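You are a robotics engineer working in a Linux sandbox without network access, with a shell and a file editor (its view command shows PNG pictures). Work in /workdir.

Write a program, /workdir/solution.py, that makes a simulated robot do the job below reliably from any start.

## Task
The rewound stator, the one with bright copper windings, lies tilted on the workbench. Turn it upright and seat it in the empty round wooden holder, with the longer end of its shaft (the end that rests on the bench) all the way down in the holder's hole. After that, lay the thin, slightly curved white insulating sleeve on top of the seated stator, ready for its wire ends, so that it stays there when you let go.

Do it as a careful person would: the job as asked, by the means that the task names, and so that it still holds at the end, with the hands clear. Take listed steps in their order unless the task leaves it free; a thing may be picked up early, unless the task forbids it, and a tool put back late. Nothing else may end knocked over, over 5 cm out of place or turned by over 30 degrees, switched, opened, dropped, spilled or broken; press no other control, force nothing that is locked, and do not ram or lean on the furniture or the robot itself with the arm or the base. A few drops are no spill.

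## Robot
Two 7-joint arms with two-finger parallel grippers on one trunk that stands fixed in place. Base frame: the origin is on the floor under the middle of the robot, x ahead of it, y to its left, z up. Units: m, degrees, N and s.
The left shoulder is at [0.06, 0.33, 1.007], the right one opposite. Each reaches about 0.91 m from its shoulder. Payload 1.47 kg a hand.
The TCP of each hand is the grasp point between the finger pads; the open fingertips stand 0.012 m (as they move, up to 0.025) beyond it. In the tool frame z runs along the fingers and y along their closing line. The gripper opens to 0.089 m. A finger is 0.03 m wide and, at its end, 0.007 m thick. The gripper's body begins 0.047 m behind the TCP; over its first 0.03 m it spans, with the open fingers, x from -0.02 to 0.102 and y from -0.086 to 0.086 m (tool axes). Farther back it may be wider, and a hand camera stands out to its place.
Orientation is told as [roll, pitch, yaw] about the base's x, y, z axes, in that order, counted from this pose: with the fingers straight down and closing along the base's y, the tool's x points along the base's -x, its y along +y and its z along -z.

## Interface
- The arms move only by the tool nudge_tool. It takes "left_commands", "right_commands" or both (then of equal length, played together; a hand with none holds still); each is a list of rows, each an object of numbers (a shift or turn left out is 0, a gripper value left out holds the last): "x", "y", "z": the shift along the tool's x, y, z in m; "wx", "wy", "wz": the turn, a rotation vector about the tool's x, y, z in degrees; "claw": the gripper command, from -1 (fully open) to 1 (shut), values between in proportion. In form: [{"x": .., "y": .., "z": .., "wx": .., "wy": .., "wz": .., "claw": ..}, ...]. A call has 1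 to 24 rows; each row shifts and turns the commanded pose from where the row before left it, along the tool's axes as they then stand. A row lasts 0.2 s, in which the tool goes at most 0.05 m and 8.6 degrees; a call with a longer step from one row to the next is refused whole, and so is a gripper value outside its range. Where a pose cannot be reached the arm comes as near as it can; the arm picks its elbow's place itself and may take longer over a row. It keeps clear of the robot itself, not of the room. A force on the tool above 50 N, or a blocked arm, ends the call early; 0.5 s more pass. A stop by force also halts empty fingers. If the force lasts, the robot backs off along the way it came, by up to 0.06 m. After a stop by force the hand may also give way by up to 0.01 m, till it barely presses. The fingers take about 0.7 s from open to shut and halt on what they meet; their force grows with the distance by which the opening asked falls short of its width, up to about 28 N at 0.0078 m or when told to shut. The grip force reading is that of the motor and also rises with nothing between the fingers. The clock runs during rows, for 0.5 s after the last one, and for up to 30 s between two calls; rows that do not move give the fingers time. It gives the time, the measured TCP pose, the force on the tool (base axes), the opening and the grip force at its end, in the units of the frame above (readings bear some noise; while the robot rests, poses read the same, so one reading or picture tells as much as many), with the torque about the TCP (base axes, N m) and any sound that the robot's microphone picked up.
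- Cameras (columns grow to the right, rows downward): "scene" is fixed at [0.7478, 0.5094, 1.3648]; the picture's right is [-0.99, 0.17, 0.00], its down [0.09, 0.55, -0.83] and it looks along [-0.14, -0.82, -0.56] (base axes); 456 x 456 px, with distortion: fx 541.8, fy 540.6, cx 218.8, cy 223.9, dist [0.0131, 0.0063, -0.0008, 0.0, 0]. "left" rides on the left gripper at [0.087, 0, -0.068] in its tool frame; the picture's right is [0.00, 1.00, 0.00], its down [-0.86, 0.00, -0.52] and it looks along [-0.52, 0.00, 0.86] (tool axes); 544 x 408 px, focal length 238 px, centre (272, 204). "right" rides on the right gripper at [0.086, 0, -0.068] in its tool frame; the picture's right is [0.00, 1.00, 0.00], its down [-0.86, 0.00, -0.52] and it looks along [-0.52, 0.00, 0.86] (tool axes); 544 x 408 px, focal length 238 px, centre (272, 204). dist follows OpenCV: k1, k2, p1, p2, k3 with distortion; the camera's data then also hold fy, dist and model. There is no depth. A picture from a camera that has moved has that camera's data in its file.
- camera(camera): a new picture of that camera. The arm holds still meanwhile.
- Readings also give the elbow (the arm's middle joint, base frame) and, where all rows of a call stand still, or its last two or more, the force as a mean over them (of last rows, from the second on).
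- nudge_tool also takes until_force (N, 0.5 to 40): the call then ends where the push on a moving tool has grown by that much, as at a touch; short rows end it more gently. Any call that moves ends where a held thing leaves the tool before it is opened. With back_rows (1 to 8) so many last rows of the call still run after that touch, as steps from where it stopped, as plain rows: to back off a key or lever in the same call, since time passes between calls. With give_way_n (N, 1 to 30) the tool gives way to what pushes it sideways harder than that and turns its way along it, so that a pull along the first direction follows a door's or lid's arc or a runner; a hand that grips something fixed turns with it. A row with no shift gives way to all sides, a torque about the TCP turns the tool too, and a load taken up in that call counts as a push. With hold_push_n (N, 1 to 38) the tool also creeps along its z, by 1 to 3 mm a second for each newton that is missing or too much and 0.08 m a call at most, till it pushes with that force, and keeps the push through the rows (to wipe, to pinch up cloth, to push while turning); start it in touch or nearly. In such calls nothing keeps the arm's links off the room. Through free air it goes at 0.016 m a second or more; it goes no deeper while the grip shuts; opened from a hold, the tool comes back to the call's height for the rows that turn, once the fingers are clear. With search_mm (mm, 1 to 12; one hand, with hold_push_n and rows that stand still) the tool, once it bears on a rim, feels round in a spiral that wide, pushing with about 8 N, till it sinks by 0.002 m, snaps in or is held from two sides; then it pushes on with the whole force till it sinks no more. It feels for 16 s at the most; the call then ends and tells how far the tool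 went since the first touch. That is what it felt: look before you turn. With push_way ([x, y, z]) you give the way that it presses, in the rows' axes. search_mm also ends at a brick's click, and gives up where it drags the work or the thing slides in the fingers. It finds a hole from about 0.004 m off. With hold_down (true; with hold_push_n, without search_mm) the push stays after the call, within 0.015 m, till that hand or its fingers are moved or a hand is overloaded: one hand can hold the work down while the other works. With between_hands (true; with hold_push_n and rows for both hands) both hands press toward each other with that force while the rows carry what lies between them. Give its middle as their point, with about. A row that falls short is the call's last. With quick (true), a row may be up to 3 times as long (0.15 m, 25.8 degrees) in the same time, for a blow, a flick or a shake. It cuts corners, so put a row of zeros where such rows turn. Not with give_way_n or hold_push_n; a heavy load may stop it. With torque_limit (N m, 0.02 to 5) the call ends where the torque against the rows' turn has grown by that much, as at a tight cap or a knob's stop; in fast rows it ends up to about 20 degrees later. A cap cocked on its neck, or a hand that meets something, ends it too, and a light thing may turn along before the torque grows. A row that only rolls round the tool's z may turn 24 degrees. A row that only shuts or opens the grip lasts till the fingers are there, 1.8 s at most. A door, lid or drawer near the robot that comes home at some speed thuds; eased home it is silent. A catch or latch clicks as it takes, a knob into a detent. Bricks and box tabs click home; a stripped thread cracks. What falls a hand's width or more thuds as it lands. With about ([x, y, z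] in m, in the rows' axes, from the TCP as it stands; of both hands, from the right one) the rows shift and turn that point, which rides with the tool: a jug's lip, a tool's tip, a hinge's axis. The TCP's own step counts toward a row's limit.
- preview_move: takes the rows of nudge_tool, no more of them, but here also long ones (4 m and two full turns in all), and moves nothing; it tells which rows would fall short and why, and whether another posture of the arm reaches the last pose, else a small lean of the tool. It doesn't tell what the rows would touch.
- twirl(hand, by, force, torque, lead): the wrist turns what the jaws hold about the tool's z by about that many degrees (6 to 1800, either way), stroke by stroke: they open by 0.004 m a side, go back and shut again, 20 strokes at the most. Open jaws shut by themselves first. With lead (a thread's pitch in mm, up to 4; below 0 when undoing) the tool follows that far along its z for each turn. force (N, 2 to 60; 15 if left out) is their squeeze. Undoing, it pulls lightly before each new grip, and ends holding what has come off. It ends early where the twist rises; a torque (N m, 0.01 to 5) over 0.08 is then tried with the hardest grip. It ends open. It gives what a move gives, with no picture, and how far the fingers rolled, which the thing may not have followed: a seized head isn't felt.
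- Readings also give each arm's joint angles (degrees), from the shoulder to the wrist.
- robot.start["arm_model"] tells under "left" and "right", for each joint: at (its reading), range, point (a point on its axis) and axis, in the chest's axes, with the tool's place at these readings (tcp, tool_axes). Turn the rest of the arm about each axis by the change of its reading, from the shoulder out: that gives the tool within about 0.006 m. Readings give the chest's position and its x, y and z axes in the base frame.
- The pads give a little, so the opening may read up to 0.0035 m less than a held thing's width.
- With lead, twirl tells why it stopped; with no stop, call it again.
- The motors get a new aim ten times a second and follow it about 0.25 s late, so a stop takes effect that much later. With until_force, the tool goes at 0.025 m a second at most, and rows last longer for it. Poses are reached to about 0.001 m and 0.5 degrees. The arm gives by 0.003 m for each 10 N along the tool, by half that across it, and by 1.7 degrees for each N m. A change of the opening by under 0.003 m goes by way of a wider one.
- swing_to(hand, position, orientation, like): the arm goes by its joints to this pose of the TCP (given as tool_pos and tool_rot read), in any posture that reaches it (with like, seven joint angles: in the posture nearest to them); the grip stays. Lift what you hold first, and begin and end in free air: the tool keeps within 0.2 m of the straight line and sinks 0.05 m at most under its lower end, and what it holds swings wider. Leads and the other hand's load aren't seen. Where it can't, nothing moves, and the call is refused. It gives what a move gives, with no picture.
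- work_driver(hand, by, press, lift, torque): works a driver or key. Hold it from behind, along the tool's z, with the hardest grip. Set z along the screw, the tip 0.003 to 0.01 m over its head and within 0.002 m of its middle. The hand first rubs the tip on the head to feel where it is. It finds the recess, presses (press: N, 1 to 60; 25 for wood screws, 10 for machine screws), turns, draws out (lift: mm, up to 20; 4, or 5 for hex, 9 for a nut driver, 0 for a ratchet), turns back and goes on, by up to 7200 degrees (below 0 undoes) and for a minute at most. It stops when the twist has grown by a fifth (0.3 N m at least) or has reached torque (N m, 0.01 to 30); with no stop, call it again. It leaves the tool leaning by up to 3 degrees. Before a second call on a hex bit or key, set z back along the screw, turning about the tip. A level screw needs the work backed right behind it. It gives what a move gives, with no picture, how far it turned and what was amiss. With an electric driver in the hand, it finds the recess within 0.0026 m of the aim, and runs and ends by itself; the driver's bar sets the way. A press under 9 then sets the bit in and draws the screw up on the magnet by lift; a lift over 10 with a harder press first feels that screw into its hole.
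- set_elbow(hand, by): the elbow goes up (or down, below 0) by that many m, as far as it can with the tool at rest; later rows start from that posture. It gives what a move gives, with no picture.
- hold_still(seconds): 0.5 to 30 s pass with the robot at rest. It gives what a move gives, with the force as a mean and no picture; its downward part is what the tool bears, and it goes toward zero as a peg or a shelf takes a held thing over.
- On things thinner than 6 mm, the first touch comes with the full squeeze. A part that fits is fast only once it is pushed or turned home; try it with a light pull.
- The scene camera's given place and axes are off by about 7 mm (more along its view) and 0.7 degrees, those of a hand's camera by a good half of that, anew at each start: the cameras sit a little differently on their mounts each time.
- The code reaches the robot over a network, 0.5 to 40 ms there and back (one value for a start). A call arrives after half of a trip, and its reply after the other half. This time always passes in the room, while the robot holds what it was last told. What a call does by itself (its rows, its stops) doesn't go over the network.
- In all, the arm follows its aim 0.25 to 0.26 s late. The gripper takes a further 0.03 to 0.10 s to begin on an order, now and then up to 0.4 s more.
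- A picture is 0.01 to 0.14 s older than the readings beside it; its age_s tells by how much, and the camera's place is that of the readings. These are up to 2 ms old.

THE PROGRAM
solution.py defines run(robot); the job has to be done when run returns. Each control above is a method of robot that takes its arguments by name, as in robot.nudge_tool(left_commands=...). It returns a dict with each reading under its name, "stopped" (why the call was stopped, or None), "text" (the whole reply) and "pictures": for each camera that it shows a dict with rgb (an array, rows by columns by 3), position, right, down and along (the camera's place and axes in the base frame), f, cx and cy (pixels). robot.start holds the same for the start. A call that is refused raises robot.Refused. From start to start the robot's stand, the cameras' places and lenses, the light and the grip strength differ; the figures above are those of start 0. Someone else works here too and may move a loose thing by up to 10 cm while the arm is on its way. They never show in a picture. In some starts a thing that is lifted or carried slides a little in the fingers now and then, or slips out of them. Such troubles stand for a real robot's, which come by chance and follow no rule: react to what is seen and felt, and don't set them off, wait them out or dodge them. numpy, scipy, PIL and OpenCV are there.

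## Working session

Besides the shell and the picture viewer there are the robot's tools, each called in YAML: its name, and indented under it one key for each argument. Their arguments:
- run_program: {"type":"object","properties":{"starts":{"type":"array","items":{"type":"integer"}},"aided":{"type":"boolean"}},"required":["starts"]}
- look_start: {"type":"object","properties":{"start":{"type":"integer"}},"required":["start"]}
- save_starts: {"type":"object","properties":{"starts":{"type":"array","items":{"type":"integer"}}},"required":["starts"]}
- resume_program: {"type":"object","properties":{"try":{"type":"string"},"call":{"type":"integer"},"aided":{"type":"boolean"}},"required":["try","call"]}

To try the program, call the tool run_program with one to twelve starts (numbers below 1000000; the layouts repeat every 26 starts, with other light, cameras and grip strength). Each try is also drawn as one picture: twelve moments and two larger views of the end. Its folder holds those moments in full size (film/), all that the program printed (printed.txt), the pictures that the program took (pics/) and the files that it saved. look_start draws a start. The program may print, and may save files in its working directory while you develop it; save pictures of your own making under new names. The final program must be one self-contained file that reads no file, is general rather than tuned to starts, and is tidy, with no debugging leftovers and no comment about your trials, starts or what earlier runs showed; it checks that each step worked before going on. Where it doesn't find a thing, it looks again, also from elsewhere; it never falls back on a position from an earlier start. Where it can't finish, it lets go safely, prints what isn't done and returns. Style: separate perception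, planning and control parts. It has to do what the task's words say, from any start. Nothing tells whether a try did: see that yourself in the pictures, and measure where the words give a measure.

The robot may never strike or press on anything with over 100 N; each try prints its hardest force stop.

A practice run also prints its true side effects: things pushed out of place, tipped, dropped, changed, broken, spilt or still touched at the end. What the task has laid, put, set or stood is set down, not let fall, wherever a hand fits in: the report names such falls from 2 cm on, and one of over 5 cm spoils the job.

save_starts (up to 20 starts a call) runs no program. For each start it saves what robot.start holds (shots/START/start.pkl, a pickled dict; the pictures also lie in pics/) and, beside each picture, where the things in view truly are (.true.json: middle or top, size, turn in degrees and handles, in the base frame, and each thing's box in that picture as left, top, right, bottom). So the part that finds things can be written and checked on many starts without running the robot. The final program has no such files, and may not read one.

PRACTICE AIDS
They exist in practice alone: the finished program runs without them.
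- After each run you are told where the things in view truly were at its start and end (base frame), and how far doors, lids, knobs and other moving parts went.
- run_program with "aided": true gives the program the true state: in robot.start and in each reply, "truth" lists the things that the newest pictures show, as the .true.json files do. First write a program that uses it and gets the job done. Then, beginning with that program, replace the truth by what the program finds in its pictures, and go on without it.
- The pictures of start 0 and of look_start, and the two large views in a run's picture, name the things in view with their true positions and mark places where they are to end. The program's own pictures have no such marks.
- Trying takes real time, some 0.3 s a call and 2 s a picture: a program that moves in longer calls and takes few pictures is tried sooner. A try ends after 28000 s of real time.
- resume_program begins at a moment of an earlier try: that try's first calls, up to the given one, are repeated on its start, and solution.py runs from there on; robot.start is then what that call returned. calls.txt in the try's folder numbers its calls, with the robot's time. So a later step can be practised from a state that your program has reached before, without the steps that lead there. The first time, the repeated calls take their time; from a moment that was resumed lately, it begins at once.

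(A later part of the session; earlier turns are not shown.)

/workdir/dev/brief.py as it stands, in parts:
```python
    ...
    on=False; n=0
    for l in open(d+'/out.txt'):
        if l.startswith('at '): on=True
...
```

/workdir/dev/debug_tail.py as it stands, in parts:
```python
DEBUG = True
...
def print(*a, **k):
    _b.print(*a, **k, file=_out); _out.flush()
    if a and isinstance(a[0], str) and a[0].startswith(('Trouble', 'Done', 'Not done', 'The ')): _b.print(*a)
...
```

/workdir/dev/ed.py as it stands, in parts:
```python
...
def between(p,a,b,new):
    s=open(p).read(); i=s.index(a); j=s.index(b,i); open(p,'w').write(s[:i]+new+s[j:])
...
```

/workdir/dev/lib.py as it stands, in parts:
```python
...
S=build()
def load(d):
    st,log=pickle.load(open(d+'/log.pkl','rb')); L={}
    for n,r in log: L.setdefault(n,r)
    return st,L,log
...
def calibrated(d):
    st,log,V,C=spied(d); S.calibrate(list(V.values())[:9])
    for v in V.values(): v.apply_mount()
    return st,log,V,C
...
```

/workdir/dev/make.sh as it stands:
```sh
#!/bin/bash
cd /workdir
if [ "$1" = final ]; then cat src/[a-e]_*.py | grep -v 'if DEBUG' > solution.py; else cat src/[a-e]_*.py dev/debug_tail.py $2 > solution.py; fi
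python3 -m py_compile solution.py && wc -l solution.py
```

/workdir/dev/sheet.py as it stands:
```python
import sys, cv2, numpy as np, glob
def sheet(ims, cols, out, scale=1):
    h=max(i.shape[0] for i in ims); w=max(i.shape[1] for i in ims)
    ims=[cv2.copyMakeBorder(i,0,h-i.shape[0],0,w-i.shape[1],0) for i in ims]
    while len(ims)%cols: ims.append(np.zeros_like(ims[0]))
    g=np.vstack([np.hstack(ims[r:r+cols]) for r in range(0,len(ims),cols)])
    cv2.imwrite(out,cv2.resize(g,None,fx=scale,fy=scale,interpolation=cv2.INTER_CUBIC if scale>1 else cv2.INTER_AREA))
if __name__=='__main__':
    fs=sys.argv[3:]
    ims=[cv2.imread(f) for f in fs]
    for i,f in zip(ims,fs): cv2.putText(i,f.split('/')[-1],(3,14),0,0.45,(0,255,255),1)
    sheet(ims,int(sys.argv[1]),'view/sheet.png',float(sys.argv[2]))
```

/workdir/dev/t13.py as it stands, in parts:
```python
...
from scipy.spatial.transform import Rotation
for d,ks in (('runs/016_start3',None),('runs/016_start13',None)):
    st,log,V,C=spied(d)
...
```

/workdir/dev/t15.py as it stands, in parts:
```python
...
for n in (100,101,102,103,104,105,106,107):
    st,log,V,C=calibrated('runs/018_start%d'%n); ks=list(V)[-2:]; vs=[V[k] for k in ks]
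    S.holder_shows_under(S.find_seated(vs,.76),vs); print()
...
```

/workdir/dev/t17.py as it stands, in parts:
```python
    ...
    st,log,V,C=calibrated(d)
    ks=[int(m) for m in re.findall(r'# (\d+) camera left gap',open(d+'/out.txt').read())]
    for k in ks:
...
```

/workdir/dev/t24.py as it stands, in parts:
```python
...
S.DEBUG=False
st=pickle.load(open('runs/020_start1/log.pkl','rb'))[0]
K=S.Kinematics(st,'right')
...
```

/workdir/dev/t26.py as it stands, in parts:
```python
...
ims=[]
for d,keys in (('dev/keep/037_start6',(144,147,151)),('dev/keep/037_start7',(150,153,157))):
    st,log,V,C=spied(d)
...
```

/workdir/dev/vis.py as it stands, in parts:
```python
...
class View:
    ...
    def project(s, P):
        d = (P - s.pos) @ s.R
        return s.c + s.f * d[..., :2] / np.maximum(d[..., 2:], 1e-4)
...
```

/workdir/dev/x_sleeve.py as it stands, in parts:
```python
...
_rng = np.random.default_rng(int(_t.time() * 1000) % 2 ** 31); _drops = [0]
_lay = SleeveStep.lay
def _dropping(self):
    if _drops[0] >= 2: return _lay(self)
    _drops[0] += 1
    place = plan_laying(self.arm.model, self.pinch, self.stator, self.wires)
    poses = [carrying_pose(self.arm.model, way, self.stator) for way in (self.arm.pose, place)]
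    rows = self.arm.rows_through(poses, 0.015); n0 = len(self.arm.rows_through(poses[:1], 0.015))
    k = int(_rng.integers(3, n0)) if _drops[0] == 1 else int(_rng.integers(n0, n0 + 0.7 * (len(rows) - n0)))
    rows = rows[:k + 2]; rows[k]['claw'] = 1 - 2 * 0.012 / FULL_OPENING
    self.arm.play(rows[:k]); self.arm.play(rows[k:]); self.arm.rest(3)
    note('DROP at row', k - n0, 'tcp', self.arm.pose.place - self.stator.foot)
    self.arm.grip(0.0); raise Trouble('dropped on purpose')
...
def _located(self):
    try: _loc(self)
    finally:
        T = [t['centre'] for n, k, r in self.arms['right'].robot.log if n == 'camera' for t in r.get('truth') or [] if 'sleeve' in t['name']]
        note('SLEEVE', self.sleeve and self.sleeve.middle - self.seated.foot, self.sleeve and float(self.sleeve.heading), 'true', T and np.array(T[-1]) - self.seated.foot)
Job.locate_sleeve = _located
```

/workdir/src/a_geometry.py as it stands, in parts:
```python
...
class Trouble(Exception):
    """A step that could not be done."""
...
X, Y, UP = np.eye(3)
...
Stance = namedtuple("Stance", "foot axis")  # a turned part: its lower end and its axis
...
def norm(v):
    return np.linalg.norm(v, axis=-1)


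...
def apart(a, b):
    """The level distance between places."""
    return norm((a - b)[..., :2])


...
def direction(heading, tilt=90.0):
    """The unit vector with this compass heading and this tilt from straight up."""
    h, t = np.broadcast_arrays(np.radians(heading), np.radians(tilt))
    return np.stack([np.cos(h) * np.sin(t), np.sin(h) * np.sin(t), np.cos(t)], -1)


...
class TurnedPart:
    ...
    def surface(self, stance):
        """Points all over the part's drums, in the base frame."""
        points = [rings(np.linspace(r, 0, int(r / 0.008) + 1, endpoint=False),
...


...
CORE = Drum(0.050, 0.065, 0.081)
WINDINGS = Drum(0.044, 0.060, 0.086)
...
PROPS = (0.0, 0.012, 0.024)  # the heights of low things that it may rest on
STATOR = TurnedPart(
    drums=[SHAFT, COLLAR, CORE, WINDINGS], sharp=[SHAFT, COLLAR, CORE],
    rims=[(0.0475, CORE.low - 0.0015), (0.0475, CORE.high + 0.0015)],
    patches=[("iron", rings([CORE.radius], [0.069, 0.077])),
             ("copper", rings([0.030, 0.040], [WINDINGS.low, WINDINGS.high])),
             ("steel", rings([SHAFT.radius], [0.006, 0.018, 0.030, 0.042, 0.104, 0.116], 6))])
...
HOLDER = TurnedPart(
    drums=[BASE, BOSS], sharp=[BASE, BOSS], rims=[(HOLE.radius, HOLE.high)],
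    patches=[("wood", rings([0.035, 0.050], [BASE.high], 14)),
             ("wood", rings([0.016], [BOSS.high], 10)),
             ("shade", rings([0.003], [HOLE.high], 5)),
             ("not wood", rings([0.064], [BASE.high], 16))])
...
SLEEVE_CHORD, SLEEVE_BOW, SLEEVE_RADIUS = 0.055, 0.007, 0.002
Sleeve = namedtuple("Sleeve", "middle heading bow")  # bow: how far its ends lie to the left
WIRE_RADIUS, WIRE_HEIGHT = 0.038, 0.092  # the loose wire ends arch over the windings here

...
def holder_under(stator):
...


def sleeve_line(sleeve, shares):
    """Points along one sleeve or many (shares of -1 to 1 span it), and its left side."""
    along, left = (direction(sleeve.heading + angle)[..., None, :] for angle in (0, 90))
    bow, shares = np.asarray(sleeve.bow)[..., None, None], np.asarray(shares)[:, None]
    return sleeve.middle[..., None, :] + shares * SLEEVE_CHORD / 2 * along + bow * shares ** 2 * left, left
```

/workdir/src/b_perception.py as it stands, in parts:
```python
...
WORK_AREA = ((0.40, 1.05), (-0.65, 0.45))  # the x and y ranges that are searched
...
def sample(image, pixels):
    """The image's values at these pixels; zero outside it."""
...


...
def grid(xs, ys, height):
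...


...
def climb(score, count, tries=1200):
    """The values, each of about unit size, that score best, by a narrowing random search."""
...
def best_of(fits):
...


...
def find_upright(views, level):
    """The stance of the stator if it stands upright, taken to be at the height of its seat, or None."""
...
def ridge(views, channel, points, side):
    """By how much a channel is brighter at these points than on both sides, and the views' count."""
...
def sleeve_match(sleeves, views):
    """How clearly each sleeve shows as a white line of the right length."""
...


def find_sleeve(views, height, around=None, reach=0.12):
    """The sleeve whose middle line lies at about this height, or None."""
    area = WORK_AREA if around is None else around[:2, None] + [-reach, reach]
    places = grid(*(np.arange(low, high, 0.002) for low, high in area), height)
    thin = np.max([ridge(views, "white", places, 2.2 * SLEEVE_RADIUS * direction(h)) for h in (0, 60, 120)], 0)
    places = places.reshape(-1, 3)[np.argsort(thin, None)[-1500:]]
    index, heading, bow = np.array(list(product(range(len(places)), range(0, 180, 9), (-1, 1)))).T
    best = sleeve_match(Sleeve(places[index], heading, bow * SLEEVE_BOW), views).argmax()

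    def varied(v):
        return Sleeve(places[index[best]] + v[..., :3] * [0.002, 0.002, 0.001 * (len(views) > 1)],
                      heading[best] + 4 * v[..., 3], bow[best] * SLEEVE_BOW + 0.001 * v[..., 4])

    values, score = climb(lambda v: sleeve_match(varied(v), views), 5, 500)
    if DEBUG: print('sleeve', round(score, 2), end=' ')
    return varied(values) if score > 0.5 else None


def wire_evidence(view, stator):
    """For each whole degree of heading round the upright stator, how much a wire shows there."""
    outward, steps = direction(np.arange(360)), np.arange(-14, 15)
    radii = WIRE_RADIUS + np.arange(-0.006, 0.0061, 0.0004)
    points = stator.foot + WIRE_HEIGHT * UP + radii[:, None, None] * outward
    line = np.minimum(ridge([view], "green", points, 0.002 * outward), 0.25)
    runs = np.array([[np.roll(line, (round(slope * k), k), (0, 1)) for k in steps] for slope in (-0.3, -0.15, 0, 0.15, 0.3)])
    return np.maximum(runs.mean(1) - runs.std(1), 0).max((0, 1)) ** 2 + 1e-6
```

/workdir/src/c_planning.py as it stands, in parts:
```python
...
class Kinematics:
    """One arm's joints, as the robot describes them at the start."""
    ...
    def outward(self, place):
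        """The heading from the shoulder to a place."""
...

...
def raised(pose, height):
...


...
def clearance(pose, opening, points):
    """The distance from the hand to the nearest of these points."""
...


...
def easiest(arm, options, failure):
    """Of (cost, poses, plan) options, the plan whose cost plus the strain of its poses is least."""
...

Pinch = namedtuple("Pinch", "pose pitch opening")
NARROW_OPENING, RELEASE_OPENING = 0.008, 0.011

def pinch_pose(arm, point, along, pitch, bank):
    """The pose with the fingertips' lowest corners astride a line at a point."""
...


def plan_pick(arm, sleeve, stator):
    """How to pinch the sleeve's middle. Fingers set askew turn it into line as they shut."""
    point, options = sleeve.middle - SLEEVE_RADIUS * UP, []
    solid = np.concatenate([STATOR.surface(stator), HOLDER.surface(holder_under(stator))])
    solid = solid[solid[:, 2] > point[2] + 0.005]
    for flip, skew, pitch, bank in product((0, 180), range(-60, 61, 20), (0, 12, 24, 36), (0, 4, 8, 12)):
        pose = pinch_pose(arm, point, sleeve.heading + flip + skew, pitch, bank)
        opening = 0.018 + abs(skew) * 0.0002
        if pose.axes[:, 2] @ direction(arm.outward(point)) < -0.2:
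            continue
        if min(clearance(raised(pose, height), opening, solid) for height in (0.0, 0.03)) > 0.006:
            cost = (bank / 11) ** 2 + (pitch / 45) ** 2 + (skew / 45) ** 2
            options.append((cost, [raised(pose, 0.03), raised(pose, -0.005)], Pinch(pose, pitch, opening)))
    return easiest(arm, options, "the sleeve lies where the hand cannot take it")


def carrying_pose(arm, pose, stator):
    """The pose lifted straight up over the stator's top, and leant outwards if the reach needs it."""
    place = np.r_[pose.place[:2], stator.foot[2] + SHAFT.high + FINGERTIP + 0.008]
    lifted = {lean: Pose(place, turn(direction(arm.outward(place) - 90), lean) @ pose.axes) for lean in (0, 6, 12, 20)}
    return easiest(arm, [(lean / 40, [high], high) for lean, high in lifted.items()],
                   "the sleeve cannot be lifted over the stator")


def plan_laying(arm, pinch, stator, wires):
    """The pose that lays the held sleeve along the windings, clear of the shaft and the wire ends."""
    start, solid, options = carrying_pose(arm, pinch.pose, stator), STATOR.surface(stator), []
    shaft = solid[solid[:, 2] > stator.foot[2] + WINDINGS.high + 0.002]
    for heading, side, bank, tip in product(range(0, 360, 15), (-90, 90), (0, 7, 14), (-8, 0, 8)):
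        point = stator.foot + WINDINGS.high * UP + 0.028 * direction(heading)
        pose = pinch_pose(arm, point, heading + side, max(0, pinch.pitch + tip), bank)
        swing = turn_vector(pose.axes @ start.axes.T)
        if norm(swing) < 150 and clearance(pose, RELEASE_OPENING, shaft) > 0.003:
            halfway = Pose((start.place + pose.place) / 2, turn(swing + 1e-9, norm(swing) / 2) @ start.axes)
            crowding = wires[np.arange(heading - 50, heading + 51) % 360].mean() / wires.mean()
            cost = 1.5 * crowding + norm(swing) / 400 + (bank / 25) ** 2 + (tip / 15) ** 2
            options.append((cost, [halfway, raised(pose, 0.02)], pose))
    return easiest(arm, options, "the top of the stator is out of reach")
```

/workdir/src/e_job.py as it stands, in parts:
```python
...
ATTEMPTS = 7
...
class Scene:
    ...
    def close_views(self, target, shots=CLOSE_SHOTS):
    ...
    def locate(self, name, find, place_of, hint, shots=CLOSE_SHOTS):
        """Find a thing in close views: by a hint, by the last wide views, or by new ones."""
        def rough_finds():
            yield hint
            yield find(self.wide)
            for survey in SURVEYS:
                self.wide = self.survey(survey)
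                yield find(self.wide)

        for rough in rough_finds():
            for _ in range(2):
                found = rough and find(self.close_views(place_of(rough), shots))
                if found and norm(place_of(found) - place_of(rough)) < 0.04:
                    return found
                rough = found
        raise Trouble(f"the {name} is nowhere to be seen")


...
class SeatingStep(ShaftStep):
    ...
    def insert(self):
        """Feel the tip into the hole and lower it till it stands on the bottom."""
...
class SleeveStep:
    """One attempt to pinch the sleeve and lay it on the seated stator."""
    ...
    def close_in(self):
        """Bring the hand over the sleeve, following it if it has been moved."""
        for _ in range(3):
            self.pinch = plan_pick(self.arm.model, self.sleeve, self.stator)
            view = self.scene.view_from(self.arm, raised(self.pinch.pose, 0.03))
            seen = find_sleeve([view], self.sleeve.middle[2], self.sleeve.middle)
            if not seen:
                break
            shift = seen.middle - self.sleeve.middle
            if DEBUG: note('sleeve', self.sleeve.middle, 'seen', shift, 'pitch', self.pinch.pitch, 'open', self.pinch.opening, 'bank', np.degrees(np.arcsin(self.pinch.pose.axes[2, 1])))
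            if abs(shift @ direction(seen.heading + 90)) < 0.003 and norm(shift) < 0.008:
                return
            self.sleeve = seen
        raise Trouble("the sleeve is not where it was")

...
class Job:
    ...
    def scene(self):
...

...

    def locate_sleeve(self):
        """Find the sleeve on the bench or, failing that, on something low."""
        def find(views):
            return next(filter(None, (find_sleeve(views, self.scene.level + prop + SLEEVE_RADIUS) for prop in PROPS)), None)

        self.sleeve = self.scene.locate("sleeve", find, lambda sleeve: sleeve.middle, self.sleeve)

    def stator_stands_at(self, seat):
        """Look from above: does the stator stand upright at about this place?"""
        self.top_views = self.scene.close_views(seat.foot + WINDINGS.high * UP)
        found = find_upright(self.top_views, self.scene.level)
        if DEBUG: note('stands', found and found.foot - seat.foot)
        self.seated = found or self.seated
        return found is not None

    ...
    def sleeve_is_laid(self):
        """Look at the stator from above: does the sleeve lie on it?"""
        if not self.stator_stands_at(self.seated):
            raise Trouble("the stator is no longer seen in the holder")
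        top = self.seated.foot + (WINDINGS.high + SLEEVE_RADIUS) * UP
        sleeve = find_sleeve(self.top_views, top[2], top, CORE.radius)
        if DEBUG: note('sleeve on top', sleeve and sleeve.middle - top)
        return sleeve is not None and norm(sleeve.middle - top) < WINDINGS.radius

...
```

View /workdir/view/sheet.png

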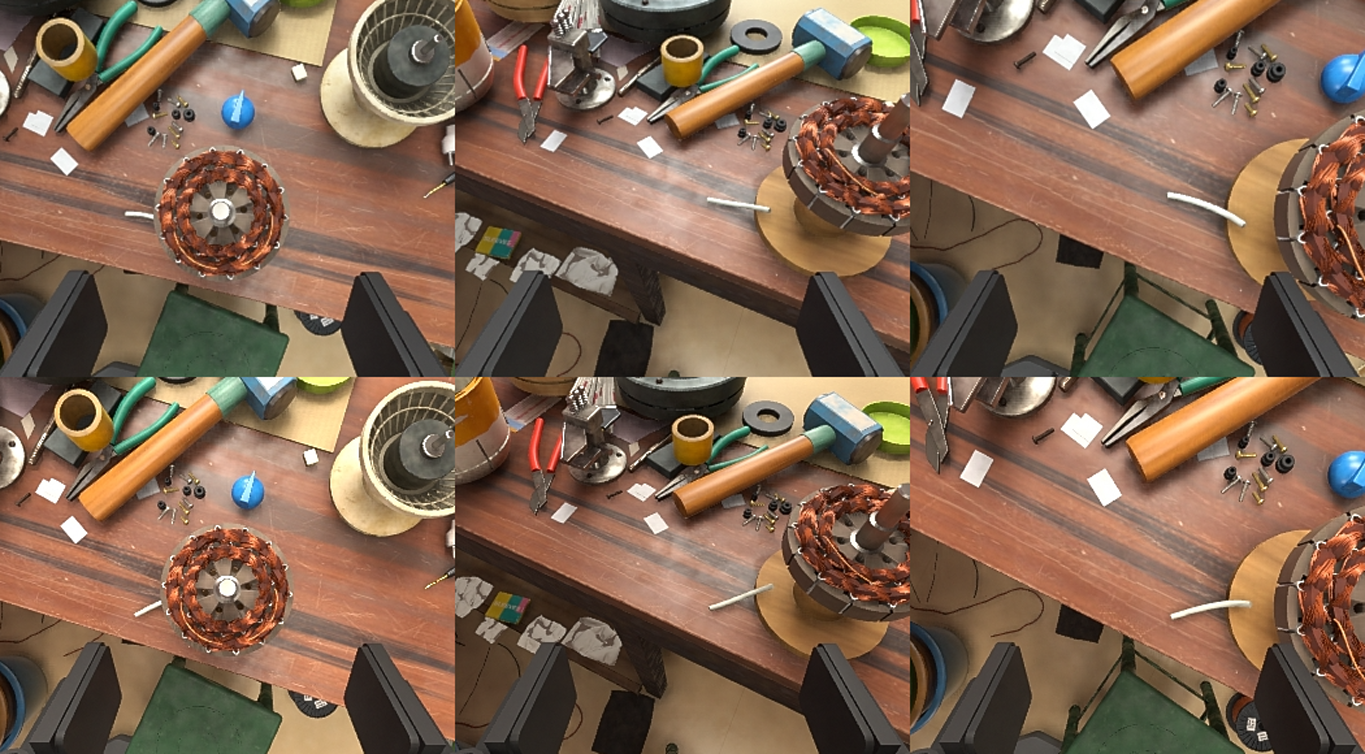

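```bash
cd /workdir; python3 - <<'EOF'
import sys; sys.path.insert(0,'dev'); from ed import *
sub(G,'''Sleeve = namedtuple("Sleeve", "middle heading bow")  # bow: how far its ends lie to the left
''','''# slope: how steeply it rises towards its heading; bow: how far its ends lie to the left
Sleeve = namedtuple("Sleeve", "middle heading slope bow")
# The ways in which it rests, as (height, slope): flat on the bench or a prop, or leaning on one.
SLEEVE_RESTS = [(prop, 0.0) for prop in PROPS] + [(0.007, 15.0)]
''')
sub(G,'''    along, left = (direction(sleeve.heading + angle)[..., None, :] for angle in (0, 90))
''','''    along = direction(sleeve.heading, 90 - sleeve.slope)[..., None, :]
    left = direction(sleeve.heading + 90)[..., None, :]
''')
between(P,"def find_sleeve(","def wire_evidence(",'''def fit_sleeve(views, height, slope, area):
    """The best (sleeve, score) in an area, with its middle at about this height and this slope."""
    places = grid(*(np.arange(low, high, 0.002) for low, high in area), height)
    sides = 2.2 * SLEEVE_RADIUS * direction([0, 60, 120])
    thin = np.max([ridge(views, "white", places, side) for side in sides], 0)
    places = places.reshape(-1, 3)[np.argsort(thin, None)[-1500:]]
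    headings = range(0, 360 if slope else 180, 9)
    index, heading, bow = np.array(list(product(range(len(places)), headings, (-1, 1)))).T
    best = sleeve_match(Sleeve(places[index], heading, slope, bow * SLEEVE_BOW), views).argmax()

    def varied(v):
        middle = places[index[best]] + v[..., :3] * [0.002, 0.002, 0.001 * (len(views) > 1)]
        return Sleeve(middle, heading[best] + 4 * v[..., 3], slope, bow[best] * SLEEVE_BOW + 0.001 * v[..., 4])

    values, score = climb(lambda v: sleeve_match(varied(v), views), 5, 500)
    return varied(values), score


def find_sleeve(views, level):
    """The sleeve where it rests on the bench or on something low, or None."""
    fits = [fit_sleeve(views, level + height + SLEEVE_RADIUS, slope, WORK_AREA) for height, slope in SLEEVE_RESTS]
    if DEBUG: print('sleeve', [round(float(s), 2) for f, s in fits], end=' ')
    sleeve, score = best_of(fits)
    return sleeve if score > 0.5 else None


def find_sleeve_near(views, place, reach, slope=0.0):
    """The sleeve at about the height of a place and within reach of it, or None."""
    sleeve, score = fit_sleeve(views, place[2], slope, place[:2, None] + [-reach, reach])
    if DEBUG: print('sleeve', round(score, 2), end=' ')
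    return sleeve if score > 0.5 else None


''')
sub(J,"find_sleeve([view], self.sleeve.middle[2], self.sleeve.middle)","find_sleeve_near([view], self.sleeve.middle, 0.12, self.sleeve.slope)")
sub(J,"find_sleeve(self.top_views, top[2], top, CORE.radius)","find_sleeve_near(self.top_views, top, CORE.radius)")
between(J,"    def locate_sleeve(self):","    def stator_stands_at(",'''    def locate_sleeve(self):
        self.sleeve = self.scene.locate("sleeve", lambda views: find_sleeve(views, self.scene.level),
                                        lambda sleeve: sleeve.middle, self.sleeve)

''')
EOF
cat > dev/t27.py <<'EOF'
from lib import *
S.DEBUG=False; ims=[]
for d,sets in (('dev/keep/037_start6',[(5,8,13,16,19),(86,90),(147,151),(173,176,181,184,187)]),('dev/keep/037_start7',[(5,8,13,16,19),(153,157),(165,169)])):
    st,log,V,C=calibrated(d)
    for keys in sets:
        keys=[k for k in keys if k in V]; vs=[V[k] for k in keys]; t=time.time()
        T=[t['centre'] for k in keys for t in log[k-1][2]['truth'] if 'sleeve' in t['name']]
        fits=[S.fit_sleeve(vs,.76+h+.002,sl,S.WORK_AREA) for h,sl in S.SLEEVE_RESTS]
        print(d[-1],keys,T[:1],'%.1fs'%(time.time()-t),*['| %s %.2f'%((f.middle*1000).round(),s) for f,s in fits])
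        for f,s in fits:
            if T and S.norm(f.middle-T[0])>.04 and s>.52:
                v=vs[-1]; u=v.project(f.middle); im=cv2.resize(cv2.getRectSubPix(v.rgb,(100,100),tuple(map(float,u)))[...,::-1],(300,300),interpolation=cv2.INTER_CUBIC)
                for q in (v.project(S.sleeve_line(f,[-1,0,1])[0])-u)*3+149.5: cv2.circle(im,tuple(q.round().astype(int)),2,(0,255,0),-1)
                cv2.putText(im,'%.2f'%s,(3,18),0,.6,(0,255,255),2); ims.append(im)
if ims: sheet(ims[:8],4,'view/sheet.png',.8)
EOF
OMP_NUM_THREADS=1 python3 dev/t27.py
```

```text
6 [5, 8, 13, 16, 19] [[0.739, -0.051, 0.762]] 21.4s | [737. -51. 765.] 0.61 | [809. 173. 773.] 0.44 | [554. 258. 788.] 0.45 | [735. -48. 768.] 0.47
6 [86, 90] [[0.739, -0.051, 0.762]] 10.3s | [737. -51. 764.] 0.72 | [809. 172. 773.] 0.64 | [790. 195. 787.] 0.62 | [936.  56. 769.] 0.72
6 [147, 151] [[0.756, -0.093, 0.769]] 10.8s | [935.  -2. 761.] 0.58 | [809. 173. 772.] 0.65 | [ 987. -291.  787.] 0.55 | [938.  55. 770.] 0.66
6 [173, 176, 181, 184, 187] [[0.756, -0.093, 0.769]] 23.2s | [547. 280. 764.] 0.41 | [810. 175. 772.] 0.46 | [552. 259. 786.] 0.41 | [897.  56. 770.] 0.48
7 [5, 8, 13, 16, 19] [[0.739, -0.001, 0.762]] 19.6s | [737.  -2. 765.] 0.65 | [935.  39. 773.] 0.48 | [802. 247. 787.] 0.51 | [737.  -3. 767.] 0.50
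7 [153, 157] [[0.744, -0.05, 0.77]] 9.1s | [814. 231. 764.] 0.59 | [918.  44. 774.] 0.60 | [795. 245. 786.] 0.58 | [929. 105. 770.] 0.74
7 [165, 169] [[0.744, -0.05, 0.77]] 8.8s | [950.  44. 762.] 0.59 | [ 995. -245.  775.] 0.58 | [ 978. -232.  788.] 0.65 | [933. 106. 770.] 0.75
```

View /workdir/view/sheet.png

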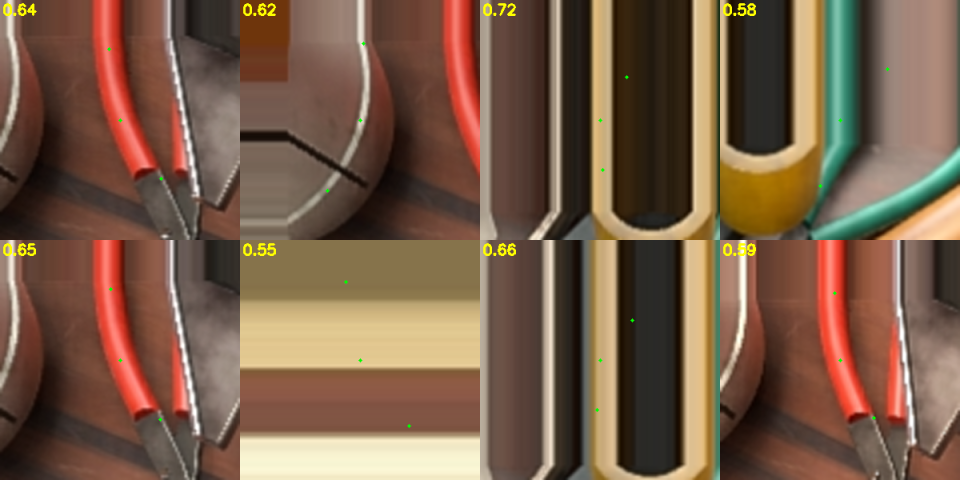

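```bash
cd /workdir; python3 - <<'EOF'
import sys; sys.path.insert(0,'dev'); from ed import *
between(P,"def ridge(","def sleeve_match(",'''def ridge(views, channel, points, side):
    """By how much a channel is brighter at these points than on both sides of them.

    A point that only one of several views shows counts for less, as its height is unknown.
    """
    total = seen = 0
    for view in views:
        pixels = view.project(points + np.multiply.outer([0, 1, -1], side + 0 * points))
        middle, left, right = sample(view.logs[channel], pixels)
        free = sample(view.free, pixels[1:]).min(0) > 0.99
        total, seen = total + free * np.clip(middle - np.maximum(left, right), 0, 1), seen + free
    return total / (np.maximum(seen, min(2, len(views))) + 0.3)


''')
between(P,"    @cached_property\n    def logs(self):","    @cached_property\n    def gradients",'''    @cached_property
    def logs(self):
        """Two channels as logarithms: the weakest colour, which is high on white things, and green."""
        image = np.log(cv2.GaussianBlur(self.rgb.astype(np.float32), (0, 0), 0.6) + 20)
        return {"white": image.min(2), "green": image[..., 1].copy()}

''')
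EOF
cat > dev/t27.py <<'EOF'
from lib import *
from multiprocessing import Pool
import re
S.DEBUG=False
def feats(f,vs):
    p,_=S.sleeve_line(f,np.linspace(-.8,.8,9)); o=[]
    for v in vs:
        px=v.project(p); ok=S.sample(v.free,px)>.99
        if ok.mean()>.6:
            c=np.log(S.sample(v.rgb.astype(np.float32),px)[ok]+6); w=np.log(np.percentile(v.rgb.min(2),90)+6)
            o.append([np.median(c.min(1))-w,np.median(c.max(1)-c.min(1))])
    return np.mean(o,0).round(2) if o else ''
def one(a):
    d,sets,T=a; out=[]
    st,log,V,C=calibrated(d)
    for keys in sets:
        keys=[k for k in keys if k in V]; vs=[V[k] for k in keys]
        t=[t['centre'] for k in keys for t in log[k-1][2].get('truth') or [] if 'sleeve' in t['name']]; t=t[0] if t else T
        fits=[S.fit_sleeve(vs,.76+h+.002,sl,S.WORK_AREA) for h,sl in S.SLEEVE_RESTS]
        out.append(' '.join([d[-9:],str(len(keys))]+['| %s %.2f %s'%('T' if S.norm(f.middle[:2]-t[:2])<.012 else (f.middle[:2]*1000).round(),s,feats(f,vs)) for f,s in fits]))
    return '\n'.join(out)
A=[('dev/keep/037_start6',[(5,8,13,16,19),(86,90),(147,151),(173,176,181,184,187)],None),('dev/keep/037_start7',[(5,8,13,16,19),(153,157),(165,169)],None)]
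for s in (100,102,103,104,105,106):
    d='runs/018_start%d'%s; txt=open(d+'/out.txt').read(); cams=[int(x) for x in re.findall(r'# (\d+) camera',txt)]
    m=re.search(r'# (\d+) camera right sleeve [\d.]+ sleeve \[([^\]]*)\]',txt); i=cams.index(int(m.group(1)))
    A.append((d,[cams[:5],cams[i-2:i]],np.array(eval(m.group(2)))/1000))
with Pool(2) as p:
    for r in p.imap(one,A): print(r)
EOF
OMP_NUM_THREADS=1 timeout 570 python3 -u dev/t27.py
```

```text
37_start6 5 | T 0.61 [0.25 0.07] | [809. 173.] 0.44 [-0.46  0.74] | [ 747. -287.] 0.43 [-0.1   0.11] | T 0.47 [0.21 0.08]
37_start6 2 | T 0.72 [0.57 0.02] | [809. 172.] 0.64 [-0.16  0.74] | [790. 195.] 0.61 [0.14 0.15] | T 0.65 [0.51 0.05]
37_start6 2 | [816. 184.] 0.56 [-0.23  0.78] | [809. 173.] 0.65 [-0.18  0.77] | [790. 195.] 0.58 [0.18 0.15] | [813. 177.] 0.56 [-0.12  0.71]
37_start6 5 | [888.  61.] 0.44 [-0.35  0.22] | [810. 175.] 0.46 [-0.43  0.73] | [799. 197.] 0.42 [-0.17  0.32] | [897.  56.] 0.48 [-0.43  0.25]
37_start7 5 | T 0.65 [0.25 0.07] | [935.  39.] 0.48 [-0.27  0.38] | [802. 247.] 0.51 [-0.18  0.27] | T 0.50 [0.2  0.08]
37_start7 2 | [814. 231.] 0.57 [-0.3   0.81] | [806. 219.] 0.61 [-0.25  0.72] | [805. 211.] 0.52 [-0.39  0.89] | [813. 227.] 0.54 [-0.26  0.78]
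37_start7 2 | [814. 231.] 0.59 [-0.31  0.75] | [807. 219.] 0.60 [-0.25  0.68] | [805. 211.] 0.51 [-0.44  0.87] | [933. 106.] 0.57 [-0.08  0.48]
_start100 5 | T 0.70 [0.32 0.05] | [868.  43.] 0.48 [-0.41  0.44] | [741. 245.] 0.55 [-0.19  0.19] | T 0.53 [0.25 0.08]
_start100 2 | T 0.74 [0.53 0.01] | [760. 222.] 0.60 [-0.21  0.76] | T 0.52 [0.3  0.12] | T 0.65 [0.48 0.03]
_start102 5 | T 0.64 [0.21 0.09] | [867.  44.] 0.44 [-0.51  0.48] | [752. 249.] 0.47 [-0.31  0.27] | T 0.50 [0.17 0.09]
_start102 2 | T 0.74 [0.37 0.05] | T 0.58 [0.11 0.14] | T 0.51 [0.13 0.12] | T 0.64 [0.32 0.07]
_start103 5 | T 0.68 [0.31 0.06] | [868.  44.] 0.49 [-0.41  0.47] | [754. 248.] 0.52 [-0.16  0.22] | T 0.51 [0.27 0.07]
_start103 2 | T 0.74 [0.54 0.01] | T 0.57 [0.28 0.14] | T 0.51 [0.3  0.09] | T 0.65 [0.52 0.02]
_start104 5 | T 0.69 [0.34 0.05] | [900.  54.] 0.51 [-0.78  0.28] | [ 744. -286.] 0.46 [-0.17  0.08] | T 0.52 [0.22 0.07]
_start104 2 | T 0.76 [0.48 0.02] | [810. 173.] 0.66 [-0.3   0.75] | T 0.52 [0.2  0.06] | T 0.67 [0.39 0.04]
_start105 5 | T 0.63 [0.29 0.1 ] | [936.  40.] 0.44 [-0.33  0.41] | [796. 244.] 0.40 [-0.22  0.25] | T 0.47 [0.23 0.11]
_start105 2 | T 0.75 [0.65 0.04] | T 0.58 [0.36 0.14] | T 0.52 [0.38 0.1 ] | T 0.66 [0.58 0.05]
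_start106 5 | T 0.63 [0.33 0.08] | [867.  43.] 0.44 [-0.41  0.48] | [755. 249.] 0.48 [-0.12  0.25] | T 0.48 [0.26 0.11]
_start106 2 | T 0.71 [0.61 0.05] | T 0.56 [0.35 0.14] | T 0.50 [0.38 0.12] | T 0.62 [0.56 0.07]
```

```bash
cd /workdir; python3 - <<'EOF'
import sys; sys.path.insert(0,'dev'); from ed import *
between(P,"    @cached_property\n    def logs(self):","    @cached_property\n    def gradients",'''    @cached_property
    def logs(self):
        """Two channels as logarithms: green, and one that is high only on bright white things."""
        image = np.log(cv2.GaussianBlur(self.rgb.astype(np.float32), (0, 0), 0.6) + 20)
        weakest, tint = image.min(2), np.ptp(image, axis=2)
        floor = np.float32(np.percentile(weakest, 90) - 0.45)
        return {"white": np.maximum(weakest - 0.7 * tint, floor), "green": image[..., 1].copy()}

''')
sub(P,'''    headings = range(0, 360 if slope else 180, 9)
    index, heading, bow = np.array(list(product(range(len(places)), headings, (-1, 1)))).T
''','''    headings, bows = (range(0, 360, 9), (-1, -0.4, 0.4, 1)) if slope else (range(0, 180, 9), (-1, 1))
    index, heading, bow = (values.ravel() for values in np.meshgrid(range(len(places)), headings, bows))
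''')
sub(P,"[-1500:]","[-1000:]")
EOF
OMP_NUM_THREADS=1 timeout 570 python3 -u dev/t27.py | sed -E 's/ \[[^]]*\]( \||$)/\1/g'
```

```text
37_start6 5 | T 0.64 | T 0.49 | [ 743. -287.] 0.37 | T 0.50
37_start6 2 | T 0.80 | T 0.64 | T 0.55 | T 0.70
37_start6 2 | T 0.67 | T 0.66 | T 0.60 | T 0.77
37_start6 5 | T 0.37 | T 0.38 | [ 975. -337.] 0.34 | T 0.53
37_start7 5 | T 0.64 | T 0.53 | T 0.30 | T 0.49
37_start7 2 | T 0.64 | T 0.60 | T 0.58 | T 0.69
37_start7 2 | T 0.65 | T 0.58 | T 0.55 | T 0.70
_start100 5 | T 0.69 | T 0.51 | [ 702. -236.] 0.38 | T 0.53
_start100 2 | T 0.82 | T 0.64 | T 0.54 | T 0.72
_start102 5 | T 0.64 | T 0.52 | T 0.32 | T 0.47
_start102 2 | T 0.77 | T 0.60 | T 0.50 | T 0.65
_start103 5 | T 0.69 | T 0.53 | T 0.35 | T 0.53
_start103 2 | T 0.82 | T 0.64 | T 0.56 | T 0.71
_start104 5 | T 0.69 | T 0.56 | [ 988. -332.] 0.34 | T 0.50
_start104 2 | T 0.80 | T 0.62 | T 0.54 | T 0.69
_start105 5 | T 0.65 | T 0.50 | [ 737. -235.] 0.34 | T 0.49
_start105 2 | T 0.82 | T 0.64 | T 0.54 | T 0.71
_start106 5 | T 0.68 | T 0.53 | [ 871. -330.] 0.34 | T 0.51
_start106 2 | T 0.78 | T 0.62 | T 0.54 | T 0.70
```

```bash
cd /workdir; python3 - <<'EOF'
import sys; sys.path.insert(0,'dev'); from ed import *
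sub(C,'''Pinch = namedtuple("Pinch", "pose pitch opening")
''','''Pinch = namedtuple("Pinch", "pose pitch opening overhang")  # overhang: from the fingers to its middle
''')
between(C,"def plan_pick(","def carrying_pose(",'''def plan_pick(arm, sleeve, stator):
    """How to pinch the sleeve, at its middle if there is room. Fingers set askew turn it into line."""
    shares = np.array([0.0, -0.4, 0.4, -0.75, 0.75])
    points, options = sleeve_line(sleeve, shares)[0] - SLEEVE_RADIUS * UP, []
    solid = np.concatenate([STATOR.surface(stator), HOLDER.surface(holder_under(stator))])
    solid = solid[solid[:, 2] > points[:, 2].min() + 0.005]
    ways = product((1, -1), range(-60, 61, 20), range(0, 49, 12), (0, 4, 8, 12))
    for (share, point), (facing, skew, pitch, bank) in product(zip(shares, points), ways):
        pose = pinch_pose(arm, point, sleeve.heading + 90 * (1 - facing) + skew, pitch, bank)
        opening = 0.018 + abs(skew) * 0.0002
        if pose.axes[:, 2] @ direction(arm.outward(point)) < -0.2:
            continue
        if all(clearance(raised(pose, height), opening, solid) > 0.006 for height in (0.0, 0.03)):
            cost = (bank / 11) ** 2 + (pitch / 45) ** 2 + (skew / 45) ** 2 + 1.5 * abs(share)
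            pinch = Pinch(pose, pitch, opening, -facing * share * SLEEVE_CHORD / 2)
            options.append((cost, [raised(pose, 0.03), raised(pose, -0.005)], pinch))
    return easiest(arm, options, "the sleeve lies where the hand cannot take it")


''')
sub(C,'''        point = stator.foot + WINDINGS.high * UP + 0.028 * direction(heading)
''','''        middle = stator.foot + WINDINGS.high * UP + 0.028 * direction(heading)
        point = middle - pinch.overhang * direction(heading + side)
''')
EOF
cat > dev/t28.py <<'EOF'
from lib import *
from multiprocessing import Pool
import re
S.DEBUG=False
def one(d):
    st,log,V,C=calibrated(d); txt=open(d.replace('dev/keep','runs')+'/out.txt').read(); cams=list(V); o=[d[-9:]]
    for m in re.finditer(r'# (\d+) camera right seated [\d. ]+(stands|seated)? ?\[',txt):
        k=int(m.group(1))
        if k not in cams: continue
        i=cams.index(k); vs=[V[c] for c in cams[i-1:i+1]]; s=S.find_upright(vs,.76)
        if s is None: continue
        top=s.foot+.088*S.UP; f,sc=S.fit_sleeve(vs,top[2],0.,top[:2,None]+[-.05,.05]); o.append('| %d: %.2f r%.0f'%(k,sc,1000*S.norm(f.middle-top)))
    for m in re.finditer(r'# (\d+) camera right sleeve ([\d.]+) sleeve \[([^\]]*)\]',txt):
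        k=int(m.group(1)); p=np.array(eval(m.group(3)))/1000
        if k in cams: f,sc=S.fit_sleeve([V[k]],p[2],0.,p[:2,None]+[-.12,.12]); o.append('| near %s -> %.2f'%(m.group(2),sc))
    return ' '.join(o)
D=['runs/018_start%d'%s for s in (100,102,103,104,105,106,107)]+['runs/020_start0','runs/020_start1','runs/016_start3','runs/037_start4','runs/037_start8','runs/037_start3','runs/037_start5']
with Pool(2) as p:
    for r in p.imap(one,D): print(r)
EOF
cat > dev/t29.py <<'EOF'
from lib import *
from multiprocessing import Pool
S.DEBUG=False
st=pickle.load(open('runs/020_start1/log.pkl','rb'))[0]; K=S.Kinematics(st,'right')
T=S.Stance(np.array([.775,-.11,.766]),S.UP)
def one(a):
    az,r,z,sl=a; row=''; t=time.time()
    for rel in ((180,150,120,-150,-120) if sl else (0,30,60,90,-60,-30)):
        s=S.Sleeve(np.r_[(T.foot+r*S.direction(az))[:2],.762+z],az+rel,sl,.007)
        try:
            p=S.plan_pick(K,s,T); row+=' p%02d o%+03d sk%02d'%(p.pitch,p.overhang*1000,round((p.opening-.018)/.0002)); S.plan_laying(K,p,T,np.ones(360))
        except S.Trouble as e: row+=' NO '+str(e)[4:13]
    return '%-26s%s %.1fs'%(a,row,(time.time()-t)/6)
A=[(az,*w) for az in (110,70,140) for w in ((.115,0,0),(.085,0,0),(.068,.007,15),(.048,.012,0))]
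with Pool(2) as p:
    for r in p.imap(one,A): print(r)
EOF
export OMP_NUM_THREADS=1; timeout 280 python3 -u dev/t28.py; timeout 290 python3 -u dev/t29.py
```

```text
_start100 | 70: 0.37 r44 | 108: 0.85 r28 | near 0.88 -> 0.82
_start102 | 70: 0.22 r46 | 109: 0.73 r27 | near 0.87 -> 0.77
_start103 | 73: 0.33 r46 | 111: 0.83 r28 | near 0.88 -> 0.81
_start104 | 81: 0.27 r46 | 119: 0.79 r30 | near 0.88 -> 0.78
_start105 | 75: 0.33 r46 | 113: 0.88 r31 | near 0.88 -> 0.81
_start106 | 82: 0.37 r47 | 120: 0.86 r30 | near 0.87 -> 0.80
_start107 | 75: 0.32 r44 | 115: 0.82 r28 | near 0.87 -> 0.80
20_start0 | 78: 0.30 r45 | 118: 0.80 r25 | near 0.88 -> 0.81
20_start1 | 79: 0.26 r46 | 120: 0.77 r28 | near 0.88 -> 0.78
16_start3 | 70: 0.32 r47 | 107: 0.79 r35 | near 0.87 -> 0.79
37_start4 | 75: 0.36 r47 | 114: 0.37 r46 | 145: 0.36 r47 | 185: 0.86 r26 | near 0.88 -> 0.83 | near 0.86 -> 0.85 | near 0.88 -> 0.78
37_start8 | 75: 0.41 r44 | 113: 0.38 r45 | 143: 0.35 r46 | 186: 0.83 r26 | near 0.88 -> 0.84 | near 0.88 -> 0.88 | near 0.8 -> 0.86
37_start3 | 127: 0.31 r46 | 166: 0.32 r45 | 196: 0.33 r48 | 230: 0.85 r30 | near 0.88 -> 0.81 | near 0.86 -> 0.80 | near 0.88 -> 0.85
37_start5 | 123: 0.35 r46 | 168: 0.34 r45 | 198: 0.36 r45 | 230: 0.84 r28 | near 0.88 -> 0.83 | near 0.87 -> 0.86 | near 0.88 -> 0.86
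(110, 0.115, 0, 0)         p12 o+00 sk20 p24 o+00 sk20 p36 o+00 sk00 p24 o+00 sk40 p12 o+00 sk20 p12 o+00 sk00 6.2s
(110, 0.085, 0, 0)         p00 o+00 sk00 p24 o+11 sk20 p36 o+11 sk00 p48 o+00 sk60 p00 o+00 sk40 p00 o+00 sk20 5.3s
(110, 0.068, 0.007, 15)    p00 o-11 sk00 p00 o-11 sk20 p00 o-20 sk40 p00 o-11 sk20 p48 o+20 sk00 3.7s
(110, 0.048, 0.012, 0)     p48 o+20 sk20 NO sleeve li NO sleeve li NO sleeve li NO sleeve li p48 o+20 sk40 3.1s
(70, 0.115, 0, 0)          NO sleeve li p48 o+20 sk60 p48 o+11 sk20 p36 o+20 sk20 p48 o+11 sk40 NO sleeve li 10.1s
(70, 0.085, 0, 0)          NO sleeve li p48 o+11 sk40 p48 o+20 sk20 NO sleeve li NO sleeve li NO sleeve li 5.3s
(70, 0.068, 0.007, 15)     NO sleeve li NO sleeve li NO sleeve li NO sleeve li NO sleeve li 3.2s
(70, 0.048, 0.012, 0)      NO sleeve li NO sleeve li NO sleeve li NO sleeve li NO sleeve li NO sleeve li 2.7s
(140, 0.115, 0, 0)         p24 o+00 sk20 p24 o+00 sk00 p36 o+00 sk00 p36 o+00 sk20 p00 o+00 sk20 p00 o+00 sk00 4.7s
(140, 0.085, 0, 0)         p00 o+00 sk20 p24 o+11 sk20 p48 o+00 sk00 p48 o+11 sk20 p00 o+00 sk40 p00 o+00 sk20 4.8s
(140, 0.068, 0.007, 15)    p36 o+11 sk00 p00 o-11 sk20 p00 o-20 sk40 p36 o+11 sk20 p48 o+20 sk20 3.9s
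(140, 0.048, 0.012, 0)     p48 o+20 sk20 NO sleeve li NO sleeve li NO sleeve li NO sleeve li p48 o+20 sk20 3.5s
```

```bash
cd /workdir; python3 - <<'EOF'
import sys; sys.path.insert(0,'dev'); from ed import *
sub('dev/x_sleeve.py',"k = int(_rng.integers(3, n0)) if _drops[0] == 1 else int(_rng.integers(n0, n0 + 0.7 * (len(rows) - n0)))",
"k = n0 + int(round((len(rows) - n0) * (1 - (_rng.uniform(0.058, 0.075) - 0.02) / max(0.06, apart(poses[0].place, poses[1].place))))); k = max(k, n0 - 2)")
sub('dev/x_sleeve.py',"float(self.sleeve.heading),","(round(self.sleeve.heading), self.sleeve.slope),")
sub('dev/x_sleeve.py',"_drops[0] >= 2","_drops[0] >= 2 or abs(self.pinch.overhang) > 0")
sub('dev/x_sleeve.py',"_lay = SleeveStep.lay","_lay = SleeveStep.lay; ATTEMPTS = 5")
sub(J,"'pitch', self.pinch.pitch,","'pitch', self.pinch.pitch, 'over', float(self.pinch.overhang),")
between(J,"        for rough in rough_finds():","        raise Trouble(f\"the {name} is nowhere",'''        for rough in filter(None, rough_finds()):
            for _ in range(2):
                views = self.close_views(place_of(rough), shots)
                found = find(views)
                if not found:
                    break
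                if norm(place_of(found) - place_of(rough)) < 0.04:
                    return found
                rough = found
''')
EOF
sed -n '/def views_from/,/def side_view/p' src/e_job.py | head -5 >/dev/null; dev/make.sh x dev/x_sleeve.py
```

```text
1703 solution.py
```

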